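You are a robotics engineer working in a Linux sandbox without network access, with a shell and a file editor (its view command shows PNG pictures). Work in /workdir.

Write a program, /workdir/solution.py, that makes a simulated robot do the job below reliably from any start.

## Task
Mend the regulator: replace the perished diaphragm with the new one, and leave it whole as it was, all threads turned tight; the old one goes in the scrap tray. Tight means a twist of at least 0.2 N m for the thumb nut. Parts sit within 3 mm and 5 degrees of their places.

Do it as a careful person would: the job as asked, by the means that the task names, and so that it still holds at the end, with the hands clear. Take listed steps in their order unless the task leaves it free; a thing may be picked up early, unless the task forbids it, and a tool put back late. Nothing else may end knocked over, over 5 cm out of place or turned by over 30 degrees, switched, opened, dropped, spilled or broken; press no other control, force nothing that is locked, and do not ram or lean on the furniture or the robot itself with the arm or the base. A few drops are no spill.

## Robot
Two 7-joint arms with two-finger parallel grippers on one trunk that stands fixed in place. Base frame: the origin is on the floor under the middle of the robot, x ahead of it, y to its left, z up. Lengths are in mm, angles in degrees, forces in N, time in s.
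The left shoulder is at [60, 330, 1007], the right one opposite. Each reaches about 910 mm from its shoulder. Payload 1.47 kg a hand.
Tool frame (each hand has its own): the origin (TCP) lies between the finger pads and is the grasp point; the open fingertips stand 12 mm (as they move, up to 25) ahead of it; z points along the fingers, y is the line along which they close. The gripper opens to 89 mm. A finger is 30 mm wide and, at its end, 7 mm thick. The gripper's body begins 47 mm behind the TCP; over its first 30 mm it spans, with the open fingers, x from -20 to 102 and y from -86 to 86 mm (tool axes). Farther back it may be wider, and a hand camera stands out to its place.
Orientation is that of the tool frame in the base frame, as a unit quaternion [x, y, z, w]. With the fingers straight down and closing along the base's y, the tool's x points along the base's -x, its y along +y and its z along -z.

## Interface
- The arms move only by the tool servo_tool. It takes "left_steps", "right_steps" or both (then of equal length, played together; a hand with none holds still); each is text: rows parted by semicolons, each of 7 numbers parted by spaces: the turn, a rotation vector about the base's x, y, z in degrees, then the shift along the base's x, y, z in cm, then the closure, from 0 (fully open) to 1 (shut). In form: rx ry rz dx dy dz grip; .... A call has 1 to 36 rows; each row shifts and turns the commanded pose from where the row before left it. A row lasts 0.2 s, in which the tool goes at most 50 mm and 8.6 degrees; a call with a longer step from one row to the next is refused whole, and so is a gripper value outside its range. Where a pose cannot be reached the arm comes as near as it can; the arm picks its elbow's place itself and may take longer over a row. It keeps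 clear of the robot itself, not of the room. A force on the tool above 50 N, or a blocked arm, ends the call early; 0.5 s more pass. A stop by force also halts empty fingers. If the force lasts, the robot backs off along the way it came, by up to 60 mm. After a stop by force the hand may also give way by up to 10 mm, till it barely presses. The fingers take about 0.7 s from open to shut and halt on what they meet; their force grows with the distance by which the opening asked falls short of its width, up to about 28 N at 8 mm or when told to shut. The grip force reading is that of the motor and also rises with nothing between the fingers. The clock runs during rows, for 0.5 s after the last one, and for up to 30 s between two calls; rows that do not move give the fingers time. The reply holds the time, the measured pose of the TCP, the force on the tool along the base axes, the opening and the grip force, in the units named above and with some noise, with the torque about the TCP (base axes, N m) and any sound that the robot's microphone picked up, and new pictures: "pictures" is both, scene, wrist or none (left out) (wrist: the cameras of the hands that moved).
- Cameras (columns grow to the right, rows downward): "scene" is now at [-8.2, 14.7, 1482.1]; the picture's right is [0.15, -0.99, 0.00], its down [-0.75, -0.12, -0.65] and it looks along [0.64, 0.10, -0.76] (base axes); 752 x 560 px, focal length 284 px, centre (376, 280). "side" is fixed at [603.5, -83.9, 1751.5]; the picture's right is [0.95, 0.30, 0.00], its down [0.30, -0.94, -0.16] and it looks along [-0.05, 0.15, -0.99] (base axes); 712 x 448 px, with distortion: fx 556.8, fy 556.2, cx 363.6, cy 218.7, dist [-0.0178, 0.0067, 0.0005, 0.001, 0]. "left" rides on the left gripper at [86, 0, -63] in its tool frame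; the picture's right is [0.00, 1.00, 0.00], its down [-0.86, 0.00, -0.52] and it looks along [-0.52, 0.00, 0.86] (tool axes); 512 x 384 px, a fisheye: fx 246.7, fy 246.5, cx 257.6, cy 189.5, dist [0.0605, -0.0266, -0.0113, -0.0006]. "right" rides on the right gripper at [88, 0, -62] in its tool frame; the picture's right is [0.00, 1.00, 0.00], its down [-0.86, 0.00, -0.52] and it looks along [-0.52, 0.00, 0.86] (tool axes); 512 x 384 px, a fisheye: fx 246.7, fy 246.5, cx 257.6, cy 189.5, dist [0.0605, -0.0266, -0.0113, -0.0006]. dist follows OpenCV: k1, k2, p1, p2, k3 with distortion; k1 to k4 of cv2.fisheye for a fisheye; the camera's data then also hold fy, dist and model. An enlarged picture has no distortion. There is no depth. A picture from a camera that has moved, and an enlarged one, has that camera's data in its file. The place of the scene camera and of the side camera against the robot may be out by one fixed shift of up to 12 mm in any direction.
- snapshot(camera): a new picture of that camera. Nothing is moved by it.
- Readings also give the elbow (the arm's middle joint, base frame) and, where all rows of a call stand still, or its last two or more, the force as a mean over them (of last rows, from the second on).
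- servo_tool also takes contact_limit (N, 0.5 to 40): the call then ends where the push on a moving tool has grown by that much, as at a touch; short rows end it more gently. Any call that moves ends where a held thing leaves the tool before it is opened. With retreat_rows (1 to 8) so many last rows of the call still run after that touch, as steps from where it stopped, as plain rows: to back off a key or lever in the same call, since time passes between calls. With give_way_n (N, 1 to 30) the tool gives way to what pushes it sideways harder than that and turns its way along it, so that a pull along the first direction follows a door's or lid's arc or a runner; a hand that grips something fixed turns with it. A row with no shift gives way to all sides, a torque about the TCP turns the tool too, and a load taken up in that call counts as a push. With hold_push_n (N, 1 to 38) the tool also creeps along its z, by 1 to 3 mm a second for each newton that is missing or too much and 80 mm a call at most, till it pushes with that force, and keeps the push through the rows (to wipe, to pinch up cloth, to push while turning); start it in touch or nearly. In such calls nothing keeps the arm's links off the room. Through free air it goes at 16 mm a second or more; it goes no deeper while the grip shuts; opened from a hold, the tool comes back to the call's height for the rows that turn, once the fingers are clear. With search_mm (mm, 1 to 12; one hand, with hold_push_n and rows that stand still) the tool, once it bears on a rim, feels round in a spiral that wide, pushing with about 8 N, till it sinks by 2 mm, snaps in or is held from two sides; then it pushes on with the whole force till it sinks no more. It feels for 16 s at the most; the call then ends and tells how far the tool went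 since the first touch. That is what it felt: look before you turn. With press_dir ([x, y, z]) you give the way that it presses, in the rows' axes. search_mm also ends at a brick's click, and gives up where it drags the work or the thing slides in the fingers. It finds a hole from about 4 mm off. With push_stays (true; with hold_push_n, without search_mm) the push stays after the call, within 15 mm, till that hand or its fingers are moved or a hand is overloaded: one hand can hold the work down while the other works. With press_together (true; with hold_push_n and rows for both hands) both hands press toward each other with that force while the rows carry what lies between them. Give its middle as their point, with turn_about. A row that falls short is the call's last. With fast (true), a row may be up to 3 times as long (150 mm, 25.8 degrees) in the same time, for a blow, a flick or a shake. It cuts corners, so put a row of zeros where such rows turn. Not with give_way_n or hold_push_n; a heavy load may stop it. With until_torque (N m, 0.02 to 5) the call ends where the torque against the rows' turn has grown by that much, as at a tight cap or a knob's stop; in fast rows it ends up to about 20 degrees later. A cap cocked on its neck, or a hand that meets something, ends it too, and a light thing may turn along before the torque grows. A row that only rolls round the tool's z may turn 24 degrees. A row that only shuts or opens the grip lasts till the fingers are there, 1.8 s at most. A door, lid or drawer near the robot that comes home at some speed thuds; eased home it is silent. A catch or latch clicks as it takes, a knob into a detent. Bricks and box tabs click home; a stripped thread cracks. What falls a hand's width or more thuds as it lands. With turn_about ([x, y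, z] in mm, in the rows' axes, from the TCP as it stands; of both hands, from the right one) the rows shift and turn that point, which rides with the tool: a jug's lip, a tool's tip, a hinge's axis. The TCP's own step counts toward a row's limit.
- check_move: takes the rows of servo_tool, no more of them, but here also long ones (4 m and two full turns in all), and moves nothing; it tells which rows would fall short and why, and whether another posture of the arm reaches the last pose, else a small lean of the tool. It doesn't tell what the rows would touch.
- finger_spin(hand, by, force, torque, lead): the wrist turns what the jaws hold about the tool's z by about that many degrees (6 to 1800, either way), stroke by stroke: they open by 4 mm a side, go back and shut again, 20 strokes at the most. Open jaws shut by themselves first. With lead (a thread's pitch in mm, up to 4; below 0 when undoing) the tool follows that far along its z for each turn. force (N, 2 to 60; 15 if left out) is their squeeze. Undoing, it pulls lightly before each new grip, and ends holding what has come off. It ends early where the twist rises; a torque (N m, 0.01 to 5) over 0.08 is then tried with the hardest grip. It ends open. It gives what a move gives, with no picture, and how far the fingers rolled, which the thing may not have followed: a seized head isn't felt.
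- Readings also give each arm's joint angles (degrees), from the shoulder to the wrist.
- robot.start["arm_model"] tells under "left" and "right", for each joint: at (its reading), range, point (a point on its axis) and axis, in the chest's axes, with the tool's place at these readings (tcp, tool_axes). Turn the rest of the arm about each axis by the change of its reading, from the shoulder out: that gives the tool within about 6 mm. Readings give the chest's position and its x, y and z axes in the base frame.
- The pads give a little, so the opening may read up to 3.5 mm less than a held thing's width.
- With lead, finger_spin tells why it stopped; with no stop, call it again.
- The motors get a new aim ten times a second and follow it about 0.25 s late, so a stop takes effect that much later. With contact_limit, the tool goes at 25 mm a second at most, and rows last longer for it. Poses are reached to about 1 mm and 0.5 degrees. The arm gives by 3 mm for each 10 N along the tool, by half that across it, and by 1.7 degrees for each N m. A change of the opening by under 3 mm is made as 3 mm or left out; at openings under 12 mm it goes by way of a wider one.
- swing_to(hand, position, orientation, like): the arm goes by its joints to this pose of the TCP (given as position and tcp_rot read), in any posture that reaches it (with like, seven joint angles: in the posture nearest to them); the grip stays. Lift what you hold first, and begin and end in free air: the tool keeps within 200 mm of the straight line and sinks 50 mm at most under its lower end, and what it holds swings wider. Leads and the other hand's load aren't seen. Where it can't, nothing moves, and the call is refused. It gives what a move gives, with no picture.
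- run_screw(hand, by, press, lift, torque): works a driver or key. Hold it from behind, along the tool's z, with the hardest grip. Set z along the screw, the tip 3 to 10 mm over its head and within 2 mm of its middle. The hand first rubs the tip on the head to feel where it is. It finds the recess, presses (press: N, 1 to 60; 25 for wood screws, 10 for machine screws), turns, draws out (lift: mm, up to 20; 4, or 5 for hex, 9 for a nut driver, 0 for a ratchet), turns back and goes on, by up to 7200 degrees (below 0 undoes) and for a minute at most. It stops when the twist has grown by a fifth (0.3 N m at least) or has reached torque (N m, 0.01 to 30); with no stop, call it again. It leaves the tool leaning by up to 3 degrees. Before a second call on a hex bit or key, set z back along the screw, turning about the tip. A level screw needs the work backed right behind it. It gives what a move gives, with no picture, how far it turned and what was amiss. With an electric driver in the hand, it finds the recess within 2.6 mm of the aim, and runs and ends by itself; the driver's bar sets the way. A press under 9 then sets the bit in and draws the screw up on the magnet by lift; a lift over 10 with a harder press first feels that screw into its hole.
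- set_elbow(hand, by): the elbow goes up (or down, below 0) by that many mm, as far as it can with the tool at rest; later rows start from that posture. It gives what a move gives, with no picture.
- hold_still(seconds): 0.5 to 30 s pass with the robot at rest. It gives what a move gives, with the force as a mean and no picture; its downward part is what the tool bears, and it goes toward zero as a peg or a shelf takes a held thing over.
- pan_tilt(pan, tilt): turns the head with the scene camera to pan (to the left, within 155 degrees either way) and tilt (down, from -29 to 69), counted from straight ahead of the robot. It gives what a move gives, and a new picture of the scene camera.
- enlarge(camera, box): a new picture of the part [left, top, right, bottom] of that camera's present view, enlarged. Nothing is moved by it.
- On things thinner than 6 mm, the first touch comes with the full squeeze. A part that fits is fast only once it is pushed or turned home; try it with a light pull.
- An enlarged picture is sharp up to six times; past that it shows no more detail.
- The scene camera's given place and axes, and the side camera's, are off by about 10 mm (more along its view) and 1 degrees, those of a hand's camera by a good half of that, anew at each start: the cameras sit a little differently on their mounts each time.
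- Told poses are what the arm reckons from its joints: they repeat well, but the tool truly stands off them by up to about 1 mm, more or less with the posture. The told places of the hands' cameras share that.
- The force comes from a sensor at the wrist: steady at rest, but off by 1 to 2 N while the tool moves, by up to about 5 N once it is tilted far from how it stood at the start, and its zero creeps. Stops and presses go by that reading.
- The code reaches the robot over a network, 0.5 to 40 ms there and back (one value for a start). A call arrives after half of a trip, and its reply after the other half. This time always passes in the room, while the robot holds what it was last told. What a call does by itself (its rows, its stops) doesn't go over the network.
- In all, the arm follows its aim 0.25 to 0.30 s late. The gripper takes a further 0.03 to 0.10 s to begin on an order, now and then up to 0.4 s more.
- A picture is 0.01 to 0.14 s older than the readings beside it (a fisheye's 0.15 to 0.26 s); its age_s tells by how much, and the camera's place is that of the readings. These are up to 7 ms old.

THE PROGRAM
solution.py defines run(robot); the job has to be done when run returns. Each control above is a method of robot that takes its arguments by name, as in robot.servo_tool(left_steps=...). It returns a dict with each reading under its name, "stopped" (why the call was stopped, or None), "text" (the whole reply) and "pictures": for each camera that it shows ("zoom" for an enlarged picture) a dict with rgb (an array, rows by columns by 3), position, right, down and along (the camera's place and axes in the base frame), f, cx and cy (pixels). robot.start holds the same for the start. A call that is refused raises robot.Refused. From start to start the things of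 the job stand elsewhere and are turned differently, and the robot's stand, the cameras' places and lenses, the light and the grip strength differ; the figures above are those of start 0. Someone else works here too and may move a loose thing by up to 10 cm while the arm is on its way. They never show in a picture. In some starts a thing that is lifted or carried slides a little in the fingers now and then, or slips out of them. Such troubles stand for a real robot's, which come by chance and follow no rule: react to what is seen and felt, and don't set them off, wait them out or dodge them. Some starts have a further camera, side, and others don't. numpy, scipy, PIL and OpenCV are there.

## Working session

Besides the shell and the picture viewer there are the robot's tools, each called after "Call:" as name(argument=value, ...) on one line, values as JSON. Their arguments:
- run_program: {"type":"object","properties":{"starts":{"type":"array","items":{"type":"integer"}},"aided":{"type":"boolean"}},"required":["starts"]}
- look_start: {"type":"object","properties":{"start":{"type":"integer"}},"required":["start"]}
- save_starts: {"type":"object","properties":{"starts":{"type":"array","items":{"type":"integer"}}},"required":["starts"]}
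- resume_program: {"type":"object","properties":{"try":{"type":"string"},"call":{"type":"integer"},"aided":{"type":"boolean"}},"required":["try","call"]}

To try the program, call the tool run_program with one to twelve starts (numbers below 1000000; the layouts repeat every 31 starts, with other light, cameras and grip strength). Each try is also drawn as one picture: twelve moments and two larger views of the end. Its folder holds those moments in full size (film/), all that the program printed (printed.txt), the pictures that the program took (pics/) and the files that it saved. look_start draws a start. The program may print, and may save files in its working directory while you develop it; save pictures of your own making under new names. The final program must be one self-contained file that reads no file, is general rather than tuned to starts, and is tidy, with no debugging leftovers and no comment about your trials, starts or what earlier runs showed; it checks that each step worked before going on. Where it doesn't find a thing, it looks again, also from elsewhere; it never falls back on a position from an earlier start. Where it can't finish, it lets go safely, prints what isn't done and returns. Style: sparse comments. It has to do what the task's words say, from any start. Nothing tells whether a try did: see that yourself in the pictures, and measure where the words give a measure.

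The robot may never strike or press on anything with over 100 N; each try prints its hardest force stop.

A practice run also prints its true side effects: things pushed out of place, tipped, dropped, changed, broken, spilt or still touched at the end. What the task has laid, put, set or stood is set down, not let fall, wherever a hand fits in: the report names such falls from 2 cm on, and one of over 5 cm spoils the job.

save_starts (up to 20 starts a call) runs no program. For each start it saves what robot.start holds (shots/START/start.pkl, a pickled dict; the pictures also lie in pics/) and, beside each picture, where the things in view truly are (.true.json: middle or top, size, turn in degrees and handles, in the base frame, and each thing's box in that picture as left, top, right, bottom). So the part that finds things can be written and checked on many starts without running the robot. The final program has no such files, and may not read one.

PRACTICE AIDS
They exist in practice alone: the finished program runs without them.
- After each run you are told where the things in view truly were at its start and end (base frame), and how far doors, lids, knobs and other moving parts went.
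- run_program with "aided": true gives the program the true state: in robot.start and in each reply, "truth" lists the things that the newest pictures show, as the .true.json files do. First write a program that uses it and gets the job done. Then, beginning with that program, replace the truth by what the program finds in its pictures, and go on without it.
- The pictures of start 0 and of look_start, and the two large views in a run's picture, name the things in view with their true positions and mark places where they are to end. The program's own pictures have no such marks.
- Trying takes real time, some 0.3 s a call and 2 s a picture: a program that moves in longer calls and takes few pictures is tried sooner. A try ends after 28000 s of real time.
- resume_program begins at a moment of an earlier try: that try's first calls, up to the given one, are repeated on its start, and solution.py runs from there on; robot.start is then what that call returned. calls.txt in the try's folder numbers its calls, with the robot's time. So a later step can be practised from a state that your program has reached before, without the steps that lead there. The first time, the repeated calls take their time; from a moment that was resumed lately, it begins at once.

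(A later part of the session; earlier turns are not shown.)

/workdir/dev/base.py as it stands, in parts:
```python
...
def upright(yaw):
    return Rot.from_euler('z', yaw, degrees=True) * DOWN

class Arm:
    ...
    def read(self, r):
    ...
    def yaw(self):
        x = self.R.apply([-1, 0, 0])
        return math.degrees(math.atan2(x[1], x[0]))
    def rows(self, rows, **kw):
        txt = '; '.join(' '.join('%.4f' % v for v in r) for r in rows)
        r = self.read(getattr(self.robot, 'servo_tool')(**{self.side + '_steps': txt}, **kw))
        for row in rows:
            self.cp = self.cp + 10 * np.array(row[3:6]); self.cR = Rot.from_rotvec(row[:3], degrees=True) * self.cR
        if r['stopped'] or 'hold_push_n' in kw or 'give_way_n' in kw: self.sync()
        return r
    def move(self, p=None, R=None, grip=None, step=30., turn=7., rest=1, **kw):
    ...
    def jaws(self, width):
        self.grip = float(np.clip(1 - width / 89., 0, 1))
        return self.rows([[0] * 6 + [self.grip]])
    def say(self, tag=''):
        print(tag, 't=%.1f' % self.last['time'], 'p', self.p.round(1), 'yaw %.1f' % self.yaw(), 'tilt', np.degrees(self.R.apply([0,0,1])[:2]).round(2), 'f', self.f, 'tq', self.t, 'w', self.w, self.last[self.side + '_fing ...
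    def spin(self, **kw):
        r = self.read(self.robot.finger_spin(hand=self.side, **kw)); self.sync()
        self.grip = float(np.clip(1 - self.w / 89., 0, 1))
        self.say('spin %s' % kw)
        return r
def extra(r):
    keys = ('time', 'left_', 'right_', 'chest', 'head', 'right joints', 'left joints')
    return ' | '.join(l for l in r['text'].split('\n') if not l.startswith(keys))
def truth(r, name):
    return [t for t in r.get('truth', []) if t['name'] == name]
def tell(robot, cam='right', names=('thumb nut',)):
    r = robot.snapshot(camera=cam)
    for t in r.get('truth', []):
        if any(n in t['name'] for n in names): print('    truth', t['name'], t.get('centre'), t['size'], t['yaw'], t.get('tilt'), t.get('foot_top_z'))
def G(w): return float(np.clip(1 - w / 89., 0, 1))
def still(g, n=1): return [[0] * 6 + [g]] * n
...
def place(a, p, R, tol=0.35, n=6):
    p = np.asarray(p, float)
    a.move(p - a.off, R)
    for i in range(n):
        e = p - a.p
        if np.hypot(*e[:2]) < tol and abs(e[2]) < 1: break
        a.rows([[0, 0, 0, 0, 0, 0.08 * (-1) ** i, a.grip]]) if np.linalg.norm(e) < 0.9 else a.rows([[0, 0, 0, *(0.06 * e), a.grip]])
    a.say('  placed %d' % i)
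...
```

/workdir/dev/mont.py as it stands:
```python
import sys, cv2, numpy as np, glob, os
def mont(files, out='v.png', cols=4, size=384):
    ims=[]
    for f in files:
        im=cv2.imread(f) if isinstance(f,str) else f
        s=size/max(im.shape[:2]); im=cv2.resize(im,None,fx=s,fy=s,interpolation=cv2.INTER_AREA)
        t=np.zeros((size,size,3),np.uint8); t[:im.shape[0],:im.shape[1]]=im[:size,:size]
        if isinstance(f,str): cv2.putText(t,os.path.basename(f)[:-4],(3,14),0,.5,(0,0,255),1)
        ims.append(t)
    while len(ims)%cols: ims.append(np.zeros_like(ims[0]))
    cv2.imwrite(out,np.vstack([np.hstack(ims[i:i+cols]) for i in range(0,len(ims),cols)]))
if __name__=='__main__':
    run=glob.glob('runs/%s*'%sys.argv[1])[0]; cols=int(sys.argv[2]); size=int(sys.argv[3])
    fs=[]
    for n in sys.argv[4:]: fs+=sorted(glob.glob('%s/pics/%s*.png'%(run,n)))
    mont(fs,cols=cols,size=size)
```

```bash
cd /workdir; sed -n '205,232p' runs/009_start0/calls.txt; python3 dev/mont.py 009 4 400 225 243 248 257 261 265 278 288 299 303 322 332
```

```text
205 330.7 s servo_tool
206 332.1 s servo_tool
207 332.1 s enlarge
208 332.1 s snapshot
209 335.7 s servo_tool
210 337.6 s servo_tool
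211 337.6 s enlarge
212 338.6 s servo_tool
213 340.1 s servo_tool
214 341.9 s servo_tool
215 342.8 s servo_tool
216 343.9 s servo_tool
217 344.0 s enlarge
218 344.0 s snapshot
219 345.5 s servo_tool
220 345.6 s enlarge
221 348.8 s servo_tool
222 351.7 s servo_tool
223 353.3 s servo_tool
224 353.3 s enlarge
225 355.4 s servo_tool
226 356.8 s servo_tool
227 356.8 s enlarge
228 358.0 s servo_tool
229 358.7 s servo_tool
230 359.5 s servo_tool
231 360.2 s servo_tool
232 360.9 s servo_tool
```

View /workdir/v.png

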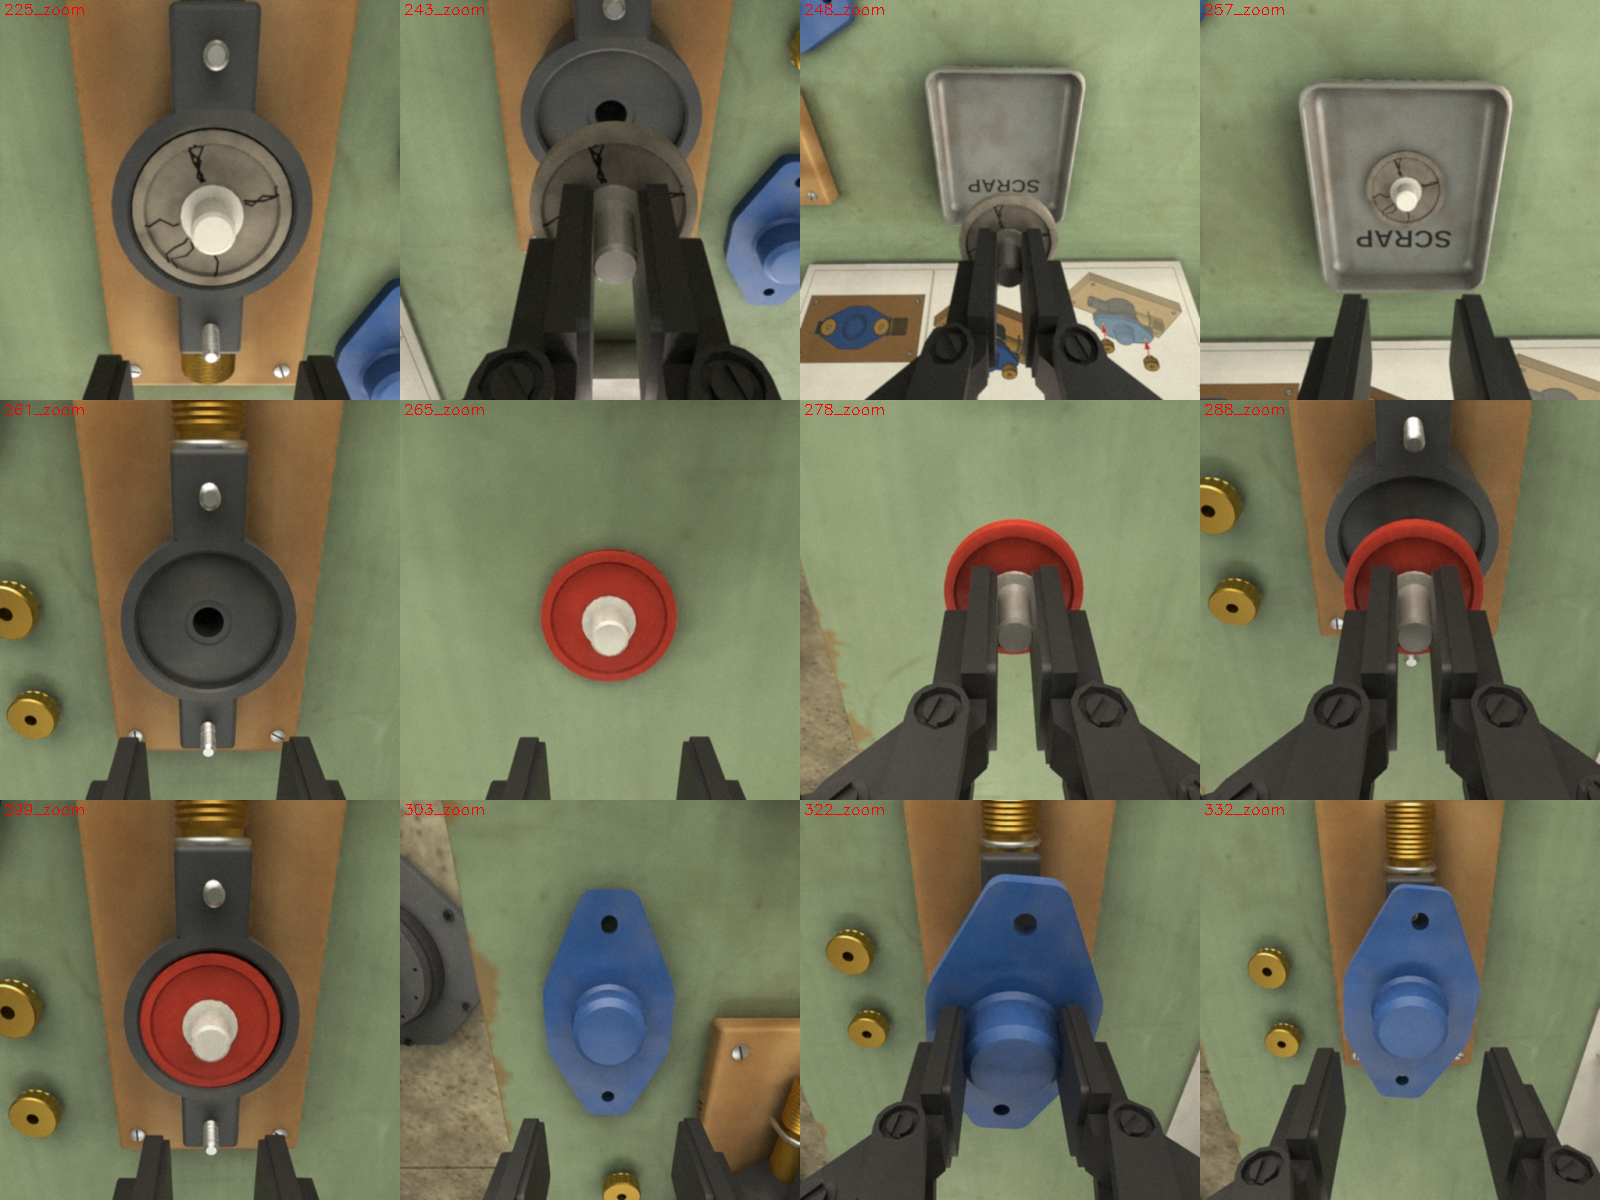

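```bash
cd /workdir; cat > dev/e7.py <<'EOF'
def cover(robot):
    r = robot.snapshot(camera='right'); t = truth(r, 'regulator cover')[0]; print('   cover', t['centre'], t['yaw'], t['tilt']); return t
def probe(a, p, R, depth, tag):
    place(a, p, R, n=4)
    p0 = a.p.copy()
    a.move(a.cp + [0, 0, -depth], step=2, contact_limit=4); p1 = a.p.copy(); f1 = a.f
    a.move(a.cp + [0, 0, -3], rest=2)
    print(tag, 'from', p0, 'touch', p1, f1, 'press', a.p, a.f, a.t)
def run(robot):
    a = Arm(robot, 'right', G(50))
    a.off = np.zeros(3)
    a.move([550.6, 89.6, 870]); place(a, [550.6, 89.6, 810], upright(-89.8), n=2)
    a.move(a.cp + [0, 0, -35], step=5, contact_limit=4); cover(robot)
    a.jaws(0); a.say('shut'); cover(robot)
    a.move(a.cp + [0, 0, 110], rest=2); t = cover(robot)
    a.move([654.3, -19.9, 865]); t = cover(robot)
    dy = -90 - t['yaw']
    for off, dyaw in (((2, 0), 0), ((0, 1.4), 0), ((0, 0), 2), ((0.8, 0), 0), ((0, 0), 0)):
        probe(a, [654.3 + off[0], -19.9 + off[1], 857], upright(-89.8 + dy + dyaw), 26, 'cover %s %s' % (off, dyaw))
        t = cover(robot); dy = -90 - t['yaw'] + (a.yaw() + 89.8)
        if off != (0, 0) or dyaw: a.move([*a.cp[:2], 857], step=4)
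    a.move(a.cp + [0, 0, 3]); a.jaws(50); a.move(a.cp + [0, 0, 45]); cover(robot)
    a.grip = G(40)
    a.move([559.4, -89.4, 880]); place(a, [559.4, -89.4, 800], upright(-89.9), n=2)
    a.move(a.cp + [0, 0, -33], step=5, contact_limit=4)
    a.jaws(0)
    a.move(a.cp + [0, 0, 110], rest=2); a.move([654.5, -63.8, 860])
    for off in ((2.2, 0), (0, 1.5), (1.0, 0), (0, 0)):
        probe(a, [654.5 + off[0], -63.8 + off[1], 850], upright(-90), 14, 'nut %s' % (off,))
        tell(robot)
        if off != (0, 0): a.move([*a.cp[:2], 850], step=4)
    a.rows([[0, 0, -22.5, 0, 0, 0, 1]] * 2 + still(1)); a.say('half'); tell(robot)
    op = G(33)
    for i in range(32):
        a.rows([[0, 0, 0, 0, 0, 0.3 - 0.025, 1]] + still(op) + [[0, 0, 22.5, 0, 0, 0, op]] * 4 + still(op) + still(1))
        z0 = a.p[2]; c0, R0 = a.cp, a.cR
        r = a.rows([[0, 0, -15, 0, 0, -0.05, 1]] * 6 + still(1), until_torque=0.15); print('turned', i, a.last['time'], z0, 'rise %.1f' % (a.p[2] - z0), a.p, 'yaw %.1f' % a.yaw(), a.f, a.t, a.w, extra(a.last))
        if i in (0, 1, 3, 12): tell(robot)
        if r['stopped']: break
    for i in range(8):
        a.rows(still(1, 3)); a.say('hold')
        if abs(a.t[2]) > 0.33: break
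        a.rows([[0, 0, -1.5, 0, 0, 0, 1]] + still(1)); a.say('more')
    tell(robot)
    a.jaws(36); a.say('open'); a.move(a.cp + [0, 0, 40]); tell(robot)
EOF
cat dev/base.py dev/e7.py > solution.py
```

```text
(no output)
```

Call:
resume_program(try="008_start0", call=184, aided=true)

```text
start 0: the program ran to its end; ended at 539 s after 165 calls; force stops 0; side effects: none; picture: runs/010_start0/film.png
truly, at the start (base frame, mm): new diaphragm middle [608.0, -197.0, 751.0], turned -146.0 degrees; regulator cover middle [655.0, -20.0, 814.0], turned -90.0 degrees; thumb nut middle [655.0, 24.0, 816.0], turned -90.0 degrees; thumb nut middle [655.0, -64.0, 816.0], turned -90.0 degrees; scrap top [655.0, 250.0, 744.0], turned -90.0 degrees
truly, at the end (base frame, mm): new diaphragm middle [608.0, -197.0, 751.0], turned -146.0 degrees; regulator cover middle [656.0, -20.0, 814.0], turned -90.0 degrees; thumb nut middle [561.0, -30.0, 748.0], turned -54.0 degrees; thumb nut middle [655.0, -64.0, 816.0], turned -76.0 degrees; perished diaphragm middle [655.0, -20.0, 806.0], turned -90.0 degrees; scrap top [655.0, 250.0, 744.0], turned -90.0 degrees; milk bar leaflet middle [896.0, -235.0, 873.0], turned 90.0 degrees; scrap tray middle [655.0, 250.0, 754.0], turned -90.0 degrees; regulator leaflet middle [884.0, 242.0, 873.0], turned -89.0 degrees
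524.3 p [654.8 -63.9 835.3] yaw -105.4 tilt [-0.02 -0.16] f [ 0.4 -0.5 -0.6] tq [0.11 0.07 0.14] w 24.8 28.7 q [ 50.  51. -40.  75.  33.  66. -67.] 
hold t=525.4 p [654.8 -63.9 835.3] yaw -105.5 tilt [0. 0.] f [ 1.5 -0.3 -0.6] tq [0.09 0.18 0.05] w 24.8 28.1 q [ 50.  51. -40.  75.  33.  66. -67.] 
more t=526.4 p [654.8 -63.9 835.3] yaw -106.9 tilt [0. 0.] f [ 0.5 -0.3 -0.8] tq [0.01 0.07 0.21] w 24.8 27.7 q [ 50.  51. -40.  75.  33.  66. -66.] 
hold t=527.5 p [654.8 -63.9 835.3] yaw -107.1 tilt [0. 0.] f [-0.1 -0.6  0. ] tq [0.12 0.23 0.07] w 24.8 27.9 q [ 50.  51. -40.  75.  33.  66. -66.] 
more t=528.4 p [654.8 -63.9 835.3] yaw -108.3 tilt [-0.07  0.09] f [ 0.   0.1 -0.8] tq [-0.08 -0.05  0.21] w 24.8 28.6 q [ 50.  51. -40.  75.  33.  66. -64.] 
hold t=529.6 p [654.8 -63.9 835.3] yaw -108.6 tilt [-0.07  0.09] f [-1.4 -0.1  0.4] tq [-0.08  0.03  0.16] w 24.8 27.7 q [ 50.  51. -40.  75.  33.  66. -64.] 
more t=530.5 p [654.8 -63.9 835.3] yaw -109.8 tilt [0. 0.] f [-0.3 -0.6  0.4] tq [0.12 0.22 0.15] w 24.8 27.7 q [ 50.  51. -40.  75.  33.  66. -63.] 
hold t=531.7 p [654.8 -63.9 835.2] yaw -110.1 tilt [0. 0.] f [ 2.3  0.  -0.5] tq [0.03 0.19 0.11] w 24.8 27.8 q [ 50.  51. -40.  75.  33.  66. -63.] 
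more t=532.6 p [654.8 -63.9 835.2] yaw -111.3 tilt [-0.06  0.09] f [ 1.2  0.4 -0.6] tq [-0.12 -0.08  0.24] w 24.8 27.6 q [ 50.  51. -40.  75.  33.  66. -62.] 
hold t=533.8 p [654.8 -63.9 835.2] yaw -111.5 tilt [-0.06  0.09] f [-1.6 -0.5  0.8] tq [0.1  0.09 0.12] w 24.8 27.5 q [ 50.  51. -40.  75.  33.  66. -61.] 
more t=534.7 p [654.8 -63.8 835.2] yaw -112.8 tilt [-0.06  0.1 ] f [ 1.1 -0.1 -0.3] tq [0.07 0.16 0.25] w 24.8 27.8 q [ 50.  51. -41.  75.  34.  66. -60.] 
hold t=535.9 p [654.8 -63.8 835.2] yaw -113.0 tilt [-0.06  0.1 ] f [-0.1  0.6 -0.3] tq [-0.14 -0.13  0.19] w 24.8 27.8 q [ 50.  51. -41.  74.  34.  66. -60.] 
more t=536.8 p [654.8 -63.8 835.2] yaw -114.3 tilt [-0.06  0.1 ] f [-0.4  0.3 -0.4] tq [-0.05 -0.05  0.32] w 24.8 27.7 q [ 50.  51. -41.  74.  34.  66. -59.] 
    truth thumb nut [561.0, -30.0, 748.0] [26.0, 25.0, 16.0] -54.0 0 [740.0, 756.0]
    truth thumb nut [655.0, -64.0, 816.0] [26.0, 25.0, 16.0] -76.0 0 [808.0, 824.0]
open t=537.8 p [654.9 -63.8 835.2] yaw -114.7 tilt [-0.06  0.1 ] f [ 0.4  0.2 -0.6] tq [-0.03  0.06  0.01] w 36.0 0.0 q [ 50.  51. -41.  74.  34.  66. -58.] 
    truth thumb nut [561.0, -30.0, 748.0] [26.0, 25.0, 16.0] -54.0 0 [740.0, 756.0]
    truth thumb nut [655.0, -64.0, 816.0] [26.0, 25.0, 16.0] -76.0 0 [808.0, 824.0]
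```

```bash
cd /workdir; R=$(ls -d runs/* | tail -1); echo $R; cat $R/printed.txt | grep -v placed | grep -v "561.0, -30" | sed 's/ q \[[^]]*\]//; s/tilt \[[^]]*\]//' | cut -c1-230 | awk '!/^turned/ || $2<4 || $2>20'| head -60
```

```text
runs/010_start0
   cover [551.0, 89.0, 754.0] -90.0 0
shut t=313.3 p [551.1  89.  774.9] yaw -89.9  f [0.5 0.1 0.3] tq [-0.08  0.09  0.  ] w 34.3 28.3 
   cover [551.0, 89.0, 754.0] -90.0 0
   cover [552.0, 89.0, 864.0] -90.0 0
   cover [656.0, -20.0, 845.0] -90.0 0
cover (2, 0) 0 from [656.7 -19.7 856.5] touch [657.2 -19.9 852. ] [0.5 0.1 0.4] press [657.5 -19.7 851.9] [-0.6 -0.2  4.3] [-0.08  0.11  0.  ]
   cover [658.0, -20.0, 831.0] -90.0 0
cover (0, 1.4) 0 from [653.9 -18.7 857. ] touch [654.4 -19.  835. ] [ 0.6 -1.1  0.8] press [654.6 -19.  835. ] [-1.6 -2.6  5.4] [-0.19  0.27  0.  ]
   cover [655.0, -19.0, 814.0] -90.0 0
cover (0, 0) 2 from [653.7 -19.6 857.4] touch [653.9 -20.4 848.2] [ 0.7 -0.4 -0.1] press [654.1 -20.4 848.1] [-0.9 -2.3  3. ] [ 0.03  0.12 -0.03]
   cover [654.0, -21.0, 827.0] -88.0 5
cover (0.8, 0) 0 from [654.8 -20.  856.6] touch [655.2 -19.7 834.9] [ 0.7 -0.3  0.8] press [655.4 -19.5 834.9] [-1.5 -0.7  5.2] [-0.08  0.05 -0.03]
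   cover [656.0, -19.0, 814.0] -90.0 0
cover (0, 0) 0 from [654.5 -19.7 857.8] touch [655.2 -19.6 834.9] [ 0.6 -0.4  0.3] press [655.6 -19.4 834.9] [-0.1 -0.5  4.5] [-0.01  0.18 -0.01]
   cover [656.0, -20.0, 814.0] -90.0 0
   cover [656.0, -20.0, 814.0] -90.0 0
nut (2.2, 0) from [656.4 -64.3 849.7] touch [656.6 -63.6 843.4] [ 0.5 -0.1  0.4] press [656.7 -63.6 843.4] [-1.5 -0.8  4.8] [-0.01  0.09  0.  ]
    truth thumb nut [657.0, -64.0, 825.0] [26.0, 25.0, 16.0] -52.0 0 [817.0, 833.0]
nut (0, 1.5) from [654.3 -62.5 850.3] touch [654.7 -62.  843.4] [ 0.2 -0.2  0.5] press [654.8 -61.9 843.4] [-1.7 -0.9  4.8] [-0.02  0.09  0.  ]
    truth thumb nut [655.0, -63.0, 825.0] [26.0, 25.0, 16.0] -52.0 0 [817.0, 833.0]
nut (1.0, 0) from [655.6 -64.1 849.3] touch [655.7 -63.5 842.7] [-0.1 -0.3  0.4] press [655.6 -63.4 842.6] [-2.1 -0.9  4.6] [0.   0.15 0.01]
    truth thumb nut [656.0, -64.0, 824.0] [26.0, 25.0, 16.0] -52.0 0 [816.0, 832.0]
nut (0, 0) from [654.6 -64.2 850.8] touch [654.5 -63.6 840.8] [0.8 0.2 0.8] press [654.5 -63.6 840.8] [-1.5 -0.6  5.2] [-0.02  0.17  0.03]
    truth thumb nut [655.0, -64.0, 822.0] [26.0, 25.0, 16.0] -53.0 0 [814.0, 830.0]
half t=403.9 p [654.8 -63.7 840.6] yaw -135.1  f [-2.8 -0.9  5.3] tq [-0.08  0.12  0.03] w 24.8 27.9 
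    truth thumb nut [655.0, -64.0, 822.0] [26.0, 25.0, 16.0] -98.0 0 [814.0, 830.0]
turned 0 408.7 840.9 rise -0.3 [654.7 -63.8 840.6] yaw -135.2 [-2.  -2.1  5.1] [-0.02  0.15  0.02] 26.0 
    truth thumb nut [655.0, -64.0, 822.0] [26.0, 25.0, 16.0] 172.0 0 [814.0, 830.0]
turned 1 413.6 840.7 rise -0.3 [654.7 -63.8 840.4] yaw -135.1 [-2.2 -1.3  5. ] [-0.07  0.09  0.02] 24.8 
    truth thumb nut [655.0, -64.0, 821.0] [26.0, 25.0, 16.0] 82.0 0 [813.0, 829.0]
turned 2 418.4 840.5 rise -0.6 [654.5 -63.9 839.9] yaw -135.2 [-2.5 -1.8  4.7] [0.04 0.1  0.02] 26.0 
turned 3 423.2 839.3 rise -0.2 [654.8 -63.5 839.1] yaw -135.2 [-1.6 -1.   3.3] [0.02 0.11 0.02] 24.8 
    truth thumb nut [655.0, -64.0, 821.0] [26.0, 25.0, 16.0] -99.0 0 [813.0, 829.0]
    truth thumb nut [655.0, -64.0, 819.0] [26.0, 25.0, 16.0] 170.0 0 [811.0, 827.0]
turned 21 510.8 836.3 rise -0.5 [655.1 -63.7 835.8] yaw -135.3 [-1.8 -0.7  4.1] [-0.03  0.15  0.01] 24.8 
turned 22 515.7 835.8 rise -0.3 [654.7 -64.1 835.5] yaw -135.3 [-2.2 -2.2  3.7] [-0.01  0.21  0.03] 26.0 
turned 23 520.1 835.8 rise -0.5 [654.8 -64.  835.3] yaw -103.2 [ 1.4  1.1 -0.5] [-0.02  0.09 -0.11] 24.5 stopped in row 6 (right hand): the torque grew by the amount asked; the commanded pose is now the measured one
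hold t=521.2 p [654.8 -64.  835.3] yaw -103.0  f [ 2.3  0.7 -0.6] tq [ 0.01  0.1  -0.05] w 24.5 27.5 
more t=522.2 p [654.8 -64.  835.3] yaw -104.0  f [ 0.4 -0.2 -0.5] tq [0.04 0.14 0.16] w 24.8 28.0 
hold t=523.3 p [654.8 -63.9 835.3] yaw -104.1  f [-1.1  0.   0.5] tq [-0.05  0.1   0.13] w 24.8 28.0 
more t=524.3 p [654.8 -63.9 835.3] yaw -105.4  f [ 0.4 -0.5 -0.6] tq [0.11 0.07 0.14] w 24.8 28.7 
hold t=525.4 p [654.8 -63.9 835.3] yaw -105.5  f [ 1.5 -0.3 -0.6] tq [0.09 0.18 0.05] w 24.8 28.1 
more t=526.4 p [654.8 -63.9 835.3] yaw -106.9  f [ 0.5 -0.3 -0.8] tq [0.01 0.07 0.21] w 24.8 27.7 
hold t=527.5 p [654.8 -63.9 835.3] yaw -107.1  f [-0.1 -0.6  0. ] tq [0.12 0.23 0.07] w 24.8 27.9 
more t=528.4 p [654.8 -63.9 835.3] yaw -108.3  f [ 0.   0.1 -0.8] tq [-0.08 -0.05  0.21] w 24.8 28.6 
hold t=529.6 p [654.8 -63.9 835.3] yaw -108.6  f [-1.4 -0.1  0.4] tq [-0.08  0.03  0.16] w 24.8 27.7 
more t=530.5 p [654.8 -63.9 835.3] yaw -109.8  f [-0.3 -0.6  0.4] tq [0.12 0.22 0.15] w 24.8 27.7 
hold t=531.7 p [654.8 -63.9 835.2] yaw -110.1  f [ 2.3  0.  -0.5] tq [0.03 0.19 0.11] w 24.8 27.8 
more t=532.6 p [654.8 -63.9 835.2] yaw -111.3  f [ 1.2  0.4 -0.6] tq [-0.12 -0.08  0.24] w 24.8 27.6 
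hold t=533.8 p [654.8 -63.9 835.2] yaw -111.5  f [-1.6 -0.5  0.8] tq [0.1  0.09 0.12] w 24.8 27.5 
more t=534.7 p [654.8 -63.8 835.2] yaw -112.8  f [ 1.1 -0.1 -0.3] tq [0.07 0.16 0.25] w 24.8 27.8 
hold t=535.9 p [654.8 -63.8 835.2] yaw -113.0  f [-0.1  0.6 -0.3] tq [-0.14 -0.13  0.19] w 24.8 27.8 
more t=536.8 p [654.8 -63.8 835.2] yaw -114.3  f [-0.4  0.3 -0.4] tq [-0.05 -0.05  0.32] w 24.8 27.7 
    truth thumb nut [655.0, -64.0, 816.0] [26.0, 25.0, 16.0] -76.0 0 [808.0, 824.0]
open t=537.8 p [654.9 -63.8 835.2] yaw -114.7  f [ 0.4  0.2 -0.6] tq [-0.03  0.06  0.01] w 36.0 0.0 
    truth thumb nut [655.0, -64.0, 816.0] [26.0, 25.0, 16.0] -76.0 0 [808.0, 824.0]
```

```bash
cd /workdir; cat > dev/e8.py <<'EOF'
def nut(robot):
    r = robot.enlarge(camera='right', box=[226, 190, 286, 250]); t = [t for t in truth(r, 'thumb nut') if t['centre'][1] < -40]; return t[0]['yaw'] if t else None
def run(robot):
    a = Arm(robot, 'right', G(36))
    a.off = np.array([0.2, 0.6, 0.6])
    a.move([600, -100, 950], upright(-90))
    place(a, [654.6, -63.8, 870], upright(-90), n=3)
    a.move(a.cp + [0, 0, -34], step=5, contact_limit=5)
    a.jaws(0); a.say('shut')
    def steps(d, n, lim):
        for i in range(n):
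            a.rows([[0, 0, d, 0, 0, 0, 1]] + still(1, 2)); t1 = a.t[2]
            ts = []
            for k in range(2):
                a.read(robot.hold_still(seconds=0.5)); ts.append(float(a.t[2]))
            print('step', d, 'cmd %.1f' % math.degrees(math.atan2(*a.cR.apply([-1, 0, 0])[1::-1])), 'yaw %.1f' % a.yaw(), 'tq', t1, ts, 'nut', nut(robot), a.w, extra(a.last))
            if abs(t1) > lim: break
    steps(2, 10, 0.7)
    a.rows([[0, 0, 10, 0, 0, 0, 1]] + still(1, 2))
    steps(-3, 22, 0.62)
    steps(3, 10, 0.9)
    a.jaws(36); a.move(a.cp + [0, 0, 40])
EOF
cat dev/base.py dev/e8.py > solution.py
```

```text
(no output)
```

Call:
run_program(starts=[0], aided=true)

```text
start 0: the program ran to its end; ended at 148 s after 176 calls; force stops 0; side effects: none; picture: runs/011_start0/film.png
truly, at the start (base frame, mm): new diaphragm middle [608.0, -197.0, 751.0], turned -146.0 degrees; regulator cover middle [655.0, -20.0, 814.0], turned -90.0 degrees; thumb nut middle [655.0, 24.0, 816.0], turned -90.0 degrees; thumb nut middle [655.0, -64.0, 816.0], turned -90.0 degrees; scrap top [655.0, 250.0, 744.0], turned -90.0 degrees
truly, at the end (base frame, mm): new diaphragm middle [608.0, -197.0, 751.0], turned -146.0 degrees; regulator cover middle [655.0, -20.0, 814.0], turned -90.0 degrees; thumb nut middle [655.0, 24.0, 816.0], turned -90.0 degrees; thumb nut middle [655.0, -64.0, 816.0], turned -98.0 degrees; scrap top [655.0, 250.0, 744.0], turned -90.0 degrees; milk bar leaflet middle [896.0, -235.0, 873.0], turned 90.0 degrees; scrap tray middle [655.0, 250.0, 754.0], turned -90.0 degrees; regulator leaflet middle [884.0, 242.0, 873.0], turned -89.0 degrees
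0.02 [-0.02, -0.01] nut -80.0 24.8 
step 2 cmd -78.0 yaw -78.0 tq -0.03 [-0.02, -0.02] nut -78.0 24.8 
step 2 cmd -76.0 yaw -75.8 tq -0.01 [-0.01, 0.0] nut -76.0 24.8 
step 2 cmd -74.0 yaw -73.7 tq -0.02 [-0.01, -0.01] nut -74.0 24.8 
step 2 cmd -72.0 yaw -71.8 tq -0.03 [-0.03, -0.02] nut -72.0 24.8 
step 2 cmd -70.0 yaw -69.9 tq -0.01 [-0.01, -0.01] nut -70.0 24.8 
step -3 cmd -63.0 yaw -62.6 tq 0.02 [0.0, -0.03] nut -63.0 24.8 
step -3 cmd -66.0 yaw -65.8 tq 0.01 [0.01, 0.01] nut -66.0 24.8 
step -3 cmd -69.0 yaw -68.8 tq 0.02 [0.03, 0.02] nut -69.0 24.8 
step -3 cmd -72.0 yaw -71.9 tq 0.02 [0.02, 0.01] nut -72.0 24.8 
step -3 cmd -75.0 yaw -74.6 tq 0.02 [0.02, 0.02] nut -74.0 24.8 
step -3 cmd -78.0 yaw -77.8 tq 0.04 [0.03, 0.03] nut -78.0 24.8 
step -3 cmd -81.0 yaw -81.1 tq 0.04 [0.04, 0.04] nut -81.0 24.8 
step -3 cmd -84.0 yaw -83.7 tq 0.05 [0.04, 0.04] nut -83.0 24.8 
step -3 cmd -87.0 yaw -86.6 tq 0.04 [0.03, 0.03] nut -86.0 24.8 
step -3 cmd -90.0 yaw -89.8 tq 0.05 [0.04, 0.01] nut -90.0 24.8 
step -3 cmd -93.0 yaw -92.9 tq 0.07 [0.04, 0.02] nut -93.0 24.8 
step -3 cmd -96.0 yaw -95.9 tq 0.13 [0.08, 0.07] nut -96.0 24.8 
step -3 cmd -99.0 yaw -98.8 tq 0.09 [0.07, 0.07] nut -98.0 24.8 
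step -3 cmd -102.0 yaw -101.8 tq 0.17 [0.11, 0.05] nut -101.0 24.8 
step -3 cmd -105.0 yaw -104.5 tq 0.23 [0.08, 0.09] nut -104.0 24.8 
step -3 cmd -108.0 yaw -107.7 tq 0.19 [0.06, 0.14] nut -106.0 24.8 
step -3 cmd -111.0 yaw -110.7 tq 0.26 [0.18, 0.04] nut -108.0 24.8 
step -3 cmd -114.0 yaw -113.7 tq 0.25 [0.14, 0.11] nut -110.0 25.2 
step -3 cmd -117.0 yaw -116.5 tq 0.13 [0.2, 0.15] nut -111.0 25.2 
step -3 cmd -120.0 yaw -119.5 tq 0.16 [0.1, 0.07] nut -111.0 25.7 
step -3 cmd -123.0 yaw -122.6 tq 0.2 [0.14, 0.12] nut -112.0 25.7 
step -3 cmd -126.0 yaw -125.7 tq 0.19 [0.06, 0.06] nut -112.0 25.7 
step 3 cmd -123.0 yaw -123.0 tq -0.11 [-0.02, 0.05] nut -112.0 25.7 
step 3 cmd -120.0 yaw -120.0 tq -0.02 [0.08, 0.1] nut -112.0 25.7 
step 3 cmd -117.0 yaw -116.9 tq 0.04 [0.06, 0.09] nut -112.0 25.2 
step 3 cmd -114.0 yaw -113.8 tq 0.0 [0.0, 0.1] nut -112.0 24.8 
step 3 cmd -111.0 yaw -111.0 tq -0.2 [-0.05, 0.02] nut -111.0 24.8 
step 3 cmd -108.0 yaw -107.8 tq -0.23 [-0.05, -0.08] nut -110.0 24.8 
step 3 cmd -105.0 yaw -105.0 tq -0.23 [-0.09, -0.09] nut -107.0 24.8 
step 3 cmd -102.0 yaw -102.0 tq -0.16 [-0.09, -0.06] nut -104.0 24.8 
step 3 cmd -99.0 yaw -99.2 tq -0.11 [0.0, -0.05] nut -101.0 24.8 
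step 3 cmd -96.0 yaw -95.9 tq -0.1 [-0.02, -0.05] nut -98.0 24.8
```

```bash
cd /workdir; R=$(ls -d runs/* | tail -1); echo $R; head -30 $R/printed.txt | cut -c1-200
```

```text
runs/011_start0
  placed 1 t=5.7 p [654.8 -63.6 869.9] yaw -89.6 tilt [ 0.08 -0.08] f [0.2 0.1 0.1] tq [-0.01  0.01  0.  ] w 36.0 0.1 q [ 45.  46. -32.  73.  24.  68. -79.] 
shut t=8.8 p [654.6 -63.5 836. ] yaw -90.1 tilt [ 0.08 -0.08] f [-0.1  0.3  0.2] tq [-0.05  0.04 -0.01] w 24.8 27.8 q [ 46.  48. -32.  75.  26.  64. -79.] 
step 2 cmd -88.0 yaw -88.1 tq -0.04 [0.0, -0.02] nut -88.0 24.8 
step 2 cmd -86.0 yaw -86.0 tq -0.04 [-0.02, -0.03] nut -86.0 24.8 
step 2 cmd -84.0 yaw -83.8 tq -0.03 [-0.02, -0.02] nut -84.0 24.8 
step 2 cmd -82.0 yaw -81.9 tq -0.03 [-0.02, -0.02] nut -82.0 24.8 
step 2 cmd -80.0 yaw -79.9 tq -0.02 [-0.02, -0.01] nut -80.0 24.8 
step 2 cmd -78.0 yaw -78.0 tq -0.03 [-0.02, -0.02] nut -78.0 24.8 
step 2 cmd -76.0 yaw -75.8 tq -0.01 [-0.01, 0.0] nut -76.0 24.8 
step 2 cmd -74.0 yaw -73.7 tq -0.02 [-0.01, -0.01] nut -74.0 24.8 
step 2 cmd -72.0 yaw -71.8 tq -0.03 [-0.03, -0.02] nut -72.0 24.8 
step 2 cmd -70.0 yaw -69.9 tq -0.01 [-0.01, -0.01] nut -70.0 24.8 
step -3 cmd -63.0 yaw -62.6 tq 0.02 [0.0, -0.03] nut -63.0 24.8 
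step -3 cmd -66.0 yaw -65.8 tq 0.01 [0.01, 0.01] nut -66.0 24.8 
step -3 cmd -69.0 yaw -68.8 tq 0.02 [0.03, 0.02] nut -69.0 24.8 
step -3 cmd -72.0 yaw -71.9 tq 0.02 [0.02, 0.01] nut -72.0 24.8 
step -3 cmd -75.0 yaw -74.6 tq 0.02 [0.02, 0.02] nut -74.0 24.8 
step -3 cmd -78.0 yaw -77.8 tq 0.04 [0.03, 0.03] nut -78.0 24.8 
step -3 cmd -81.0 yaw -81.1 tq 0.04 [0.04, 0.04] nut -81.0 24.8 
step -3 cmd -84.0 yaw -83.7 tq 0.05 [0.04, 0.04] nut -83.0 24.8 
step -3 cmd -87.0 yaw -86.6 tq 0.04 [0.03, 0.03] nut -86.0 24.8 
step -3 cmd -90.0 yaw -89.8 tq 0.05 [0.04, 0.01] nut -90.0 24.8 
step -3 cmd -93.0 yaw -92.9 tq 0.07 [0.04, 0.02] nut -93.0 24.8 
step -3 cmd -96.0 yaw -95.9 tq 0.13 [0.08, 0.07] nut -96.0 24.8 
step -3 cmd -99.0 yaw -98.8 tq 0.09 [0.07, 0.07] nut -98.0 24.8 
step -3 cmd -102.0 yaw -101.8 tq 0.17 [0.11, 0.05] nut -101.0 24.8 
step -3 cmd -105.0 yaw -104.5 tq 0.23 [0.08, 0.09] nut -104.0 24.8 
step -3 cmd -108.0 yaw -107.7 tq 0.19 [0.06, 0.14] nut -106.0 24.8 
step -3 cmd -111.0 yaw -110.7 tq 0.26 [0.18, 0.04] nut -108.0 24.8 
step -3 cmd -114.0 yaw -113.7 tq 0.25 [0.14, 0.11] nut -110.0 25.2 
```

```bash
cd /workdir; cat > dev/e9.py <<'EOF'
def run(robot):
    a = Arm(robot, 'right', G(36))
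    N = np.array(min((t['centre'] for t in truth(robot.start, 'thumb nut')), key=lambda c: c[1]))
    def nut():
        r = robot.enlarge(camera='right', box=[226, 190, 286, 250]); t = [t for t in truth(r, 'thumb nut') if abs(t['centre'][1] - N[1]) < 10]; return t[0]['yaw'] if t else None
    a.off = np.zeros(3)
    a.move([N[0] - 50, N[1] - 40, 950], upright(-90))
    place(a, [N[0], N[1], 870], upright(-60), n=3)
    a.move(a.cp + [0, 0, -35], step=5, contact_limit=5)
    a.jaws(0); a.say('shut')
    for lim in (0.2, 0.25, 0.3, 0.35, 0.4, 0.5, 0.5):
        r = a.rows([[0, 0, -3, 0, 0, 0, 1]] * 15, until_torque=lim)
        print('lim', lim, 'yaw %.1f' % a.yaw(), a.t, a.w, a.last['right_finger_force'], 'nut', nut(), extra(a.last)[:120])
        a.jaws(33); a.move(None, upright(-60)); a.rows(still(1))
    a.jaws(33); a.move(None, upright(-80))
    a.spin(by=30, torque=0.4, lead=1); print(nut())
    a.jaws(36); a.move(a.cp + [0, 0, 40])
EOF
cat dev/base.py dev/e9.py > solution.py
```

```text
(no output)
```

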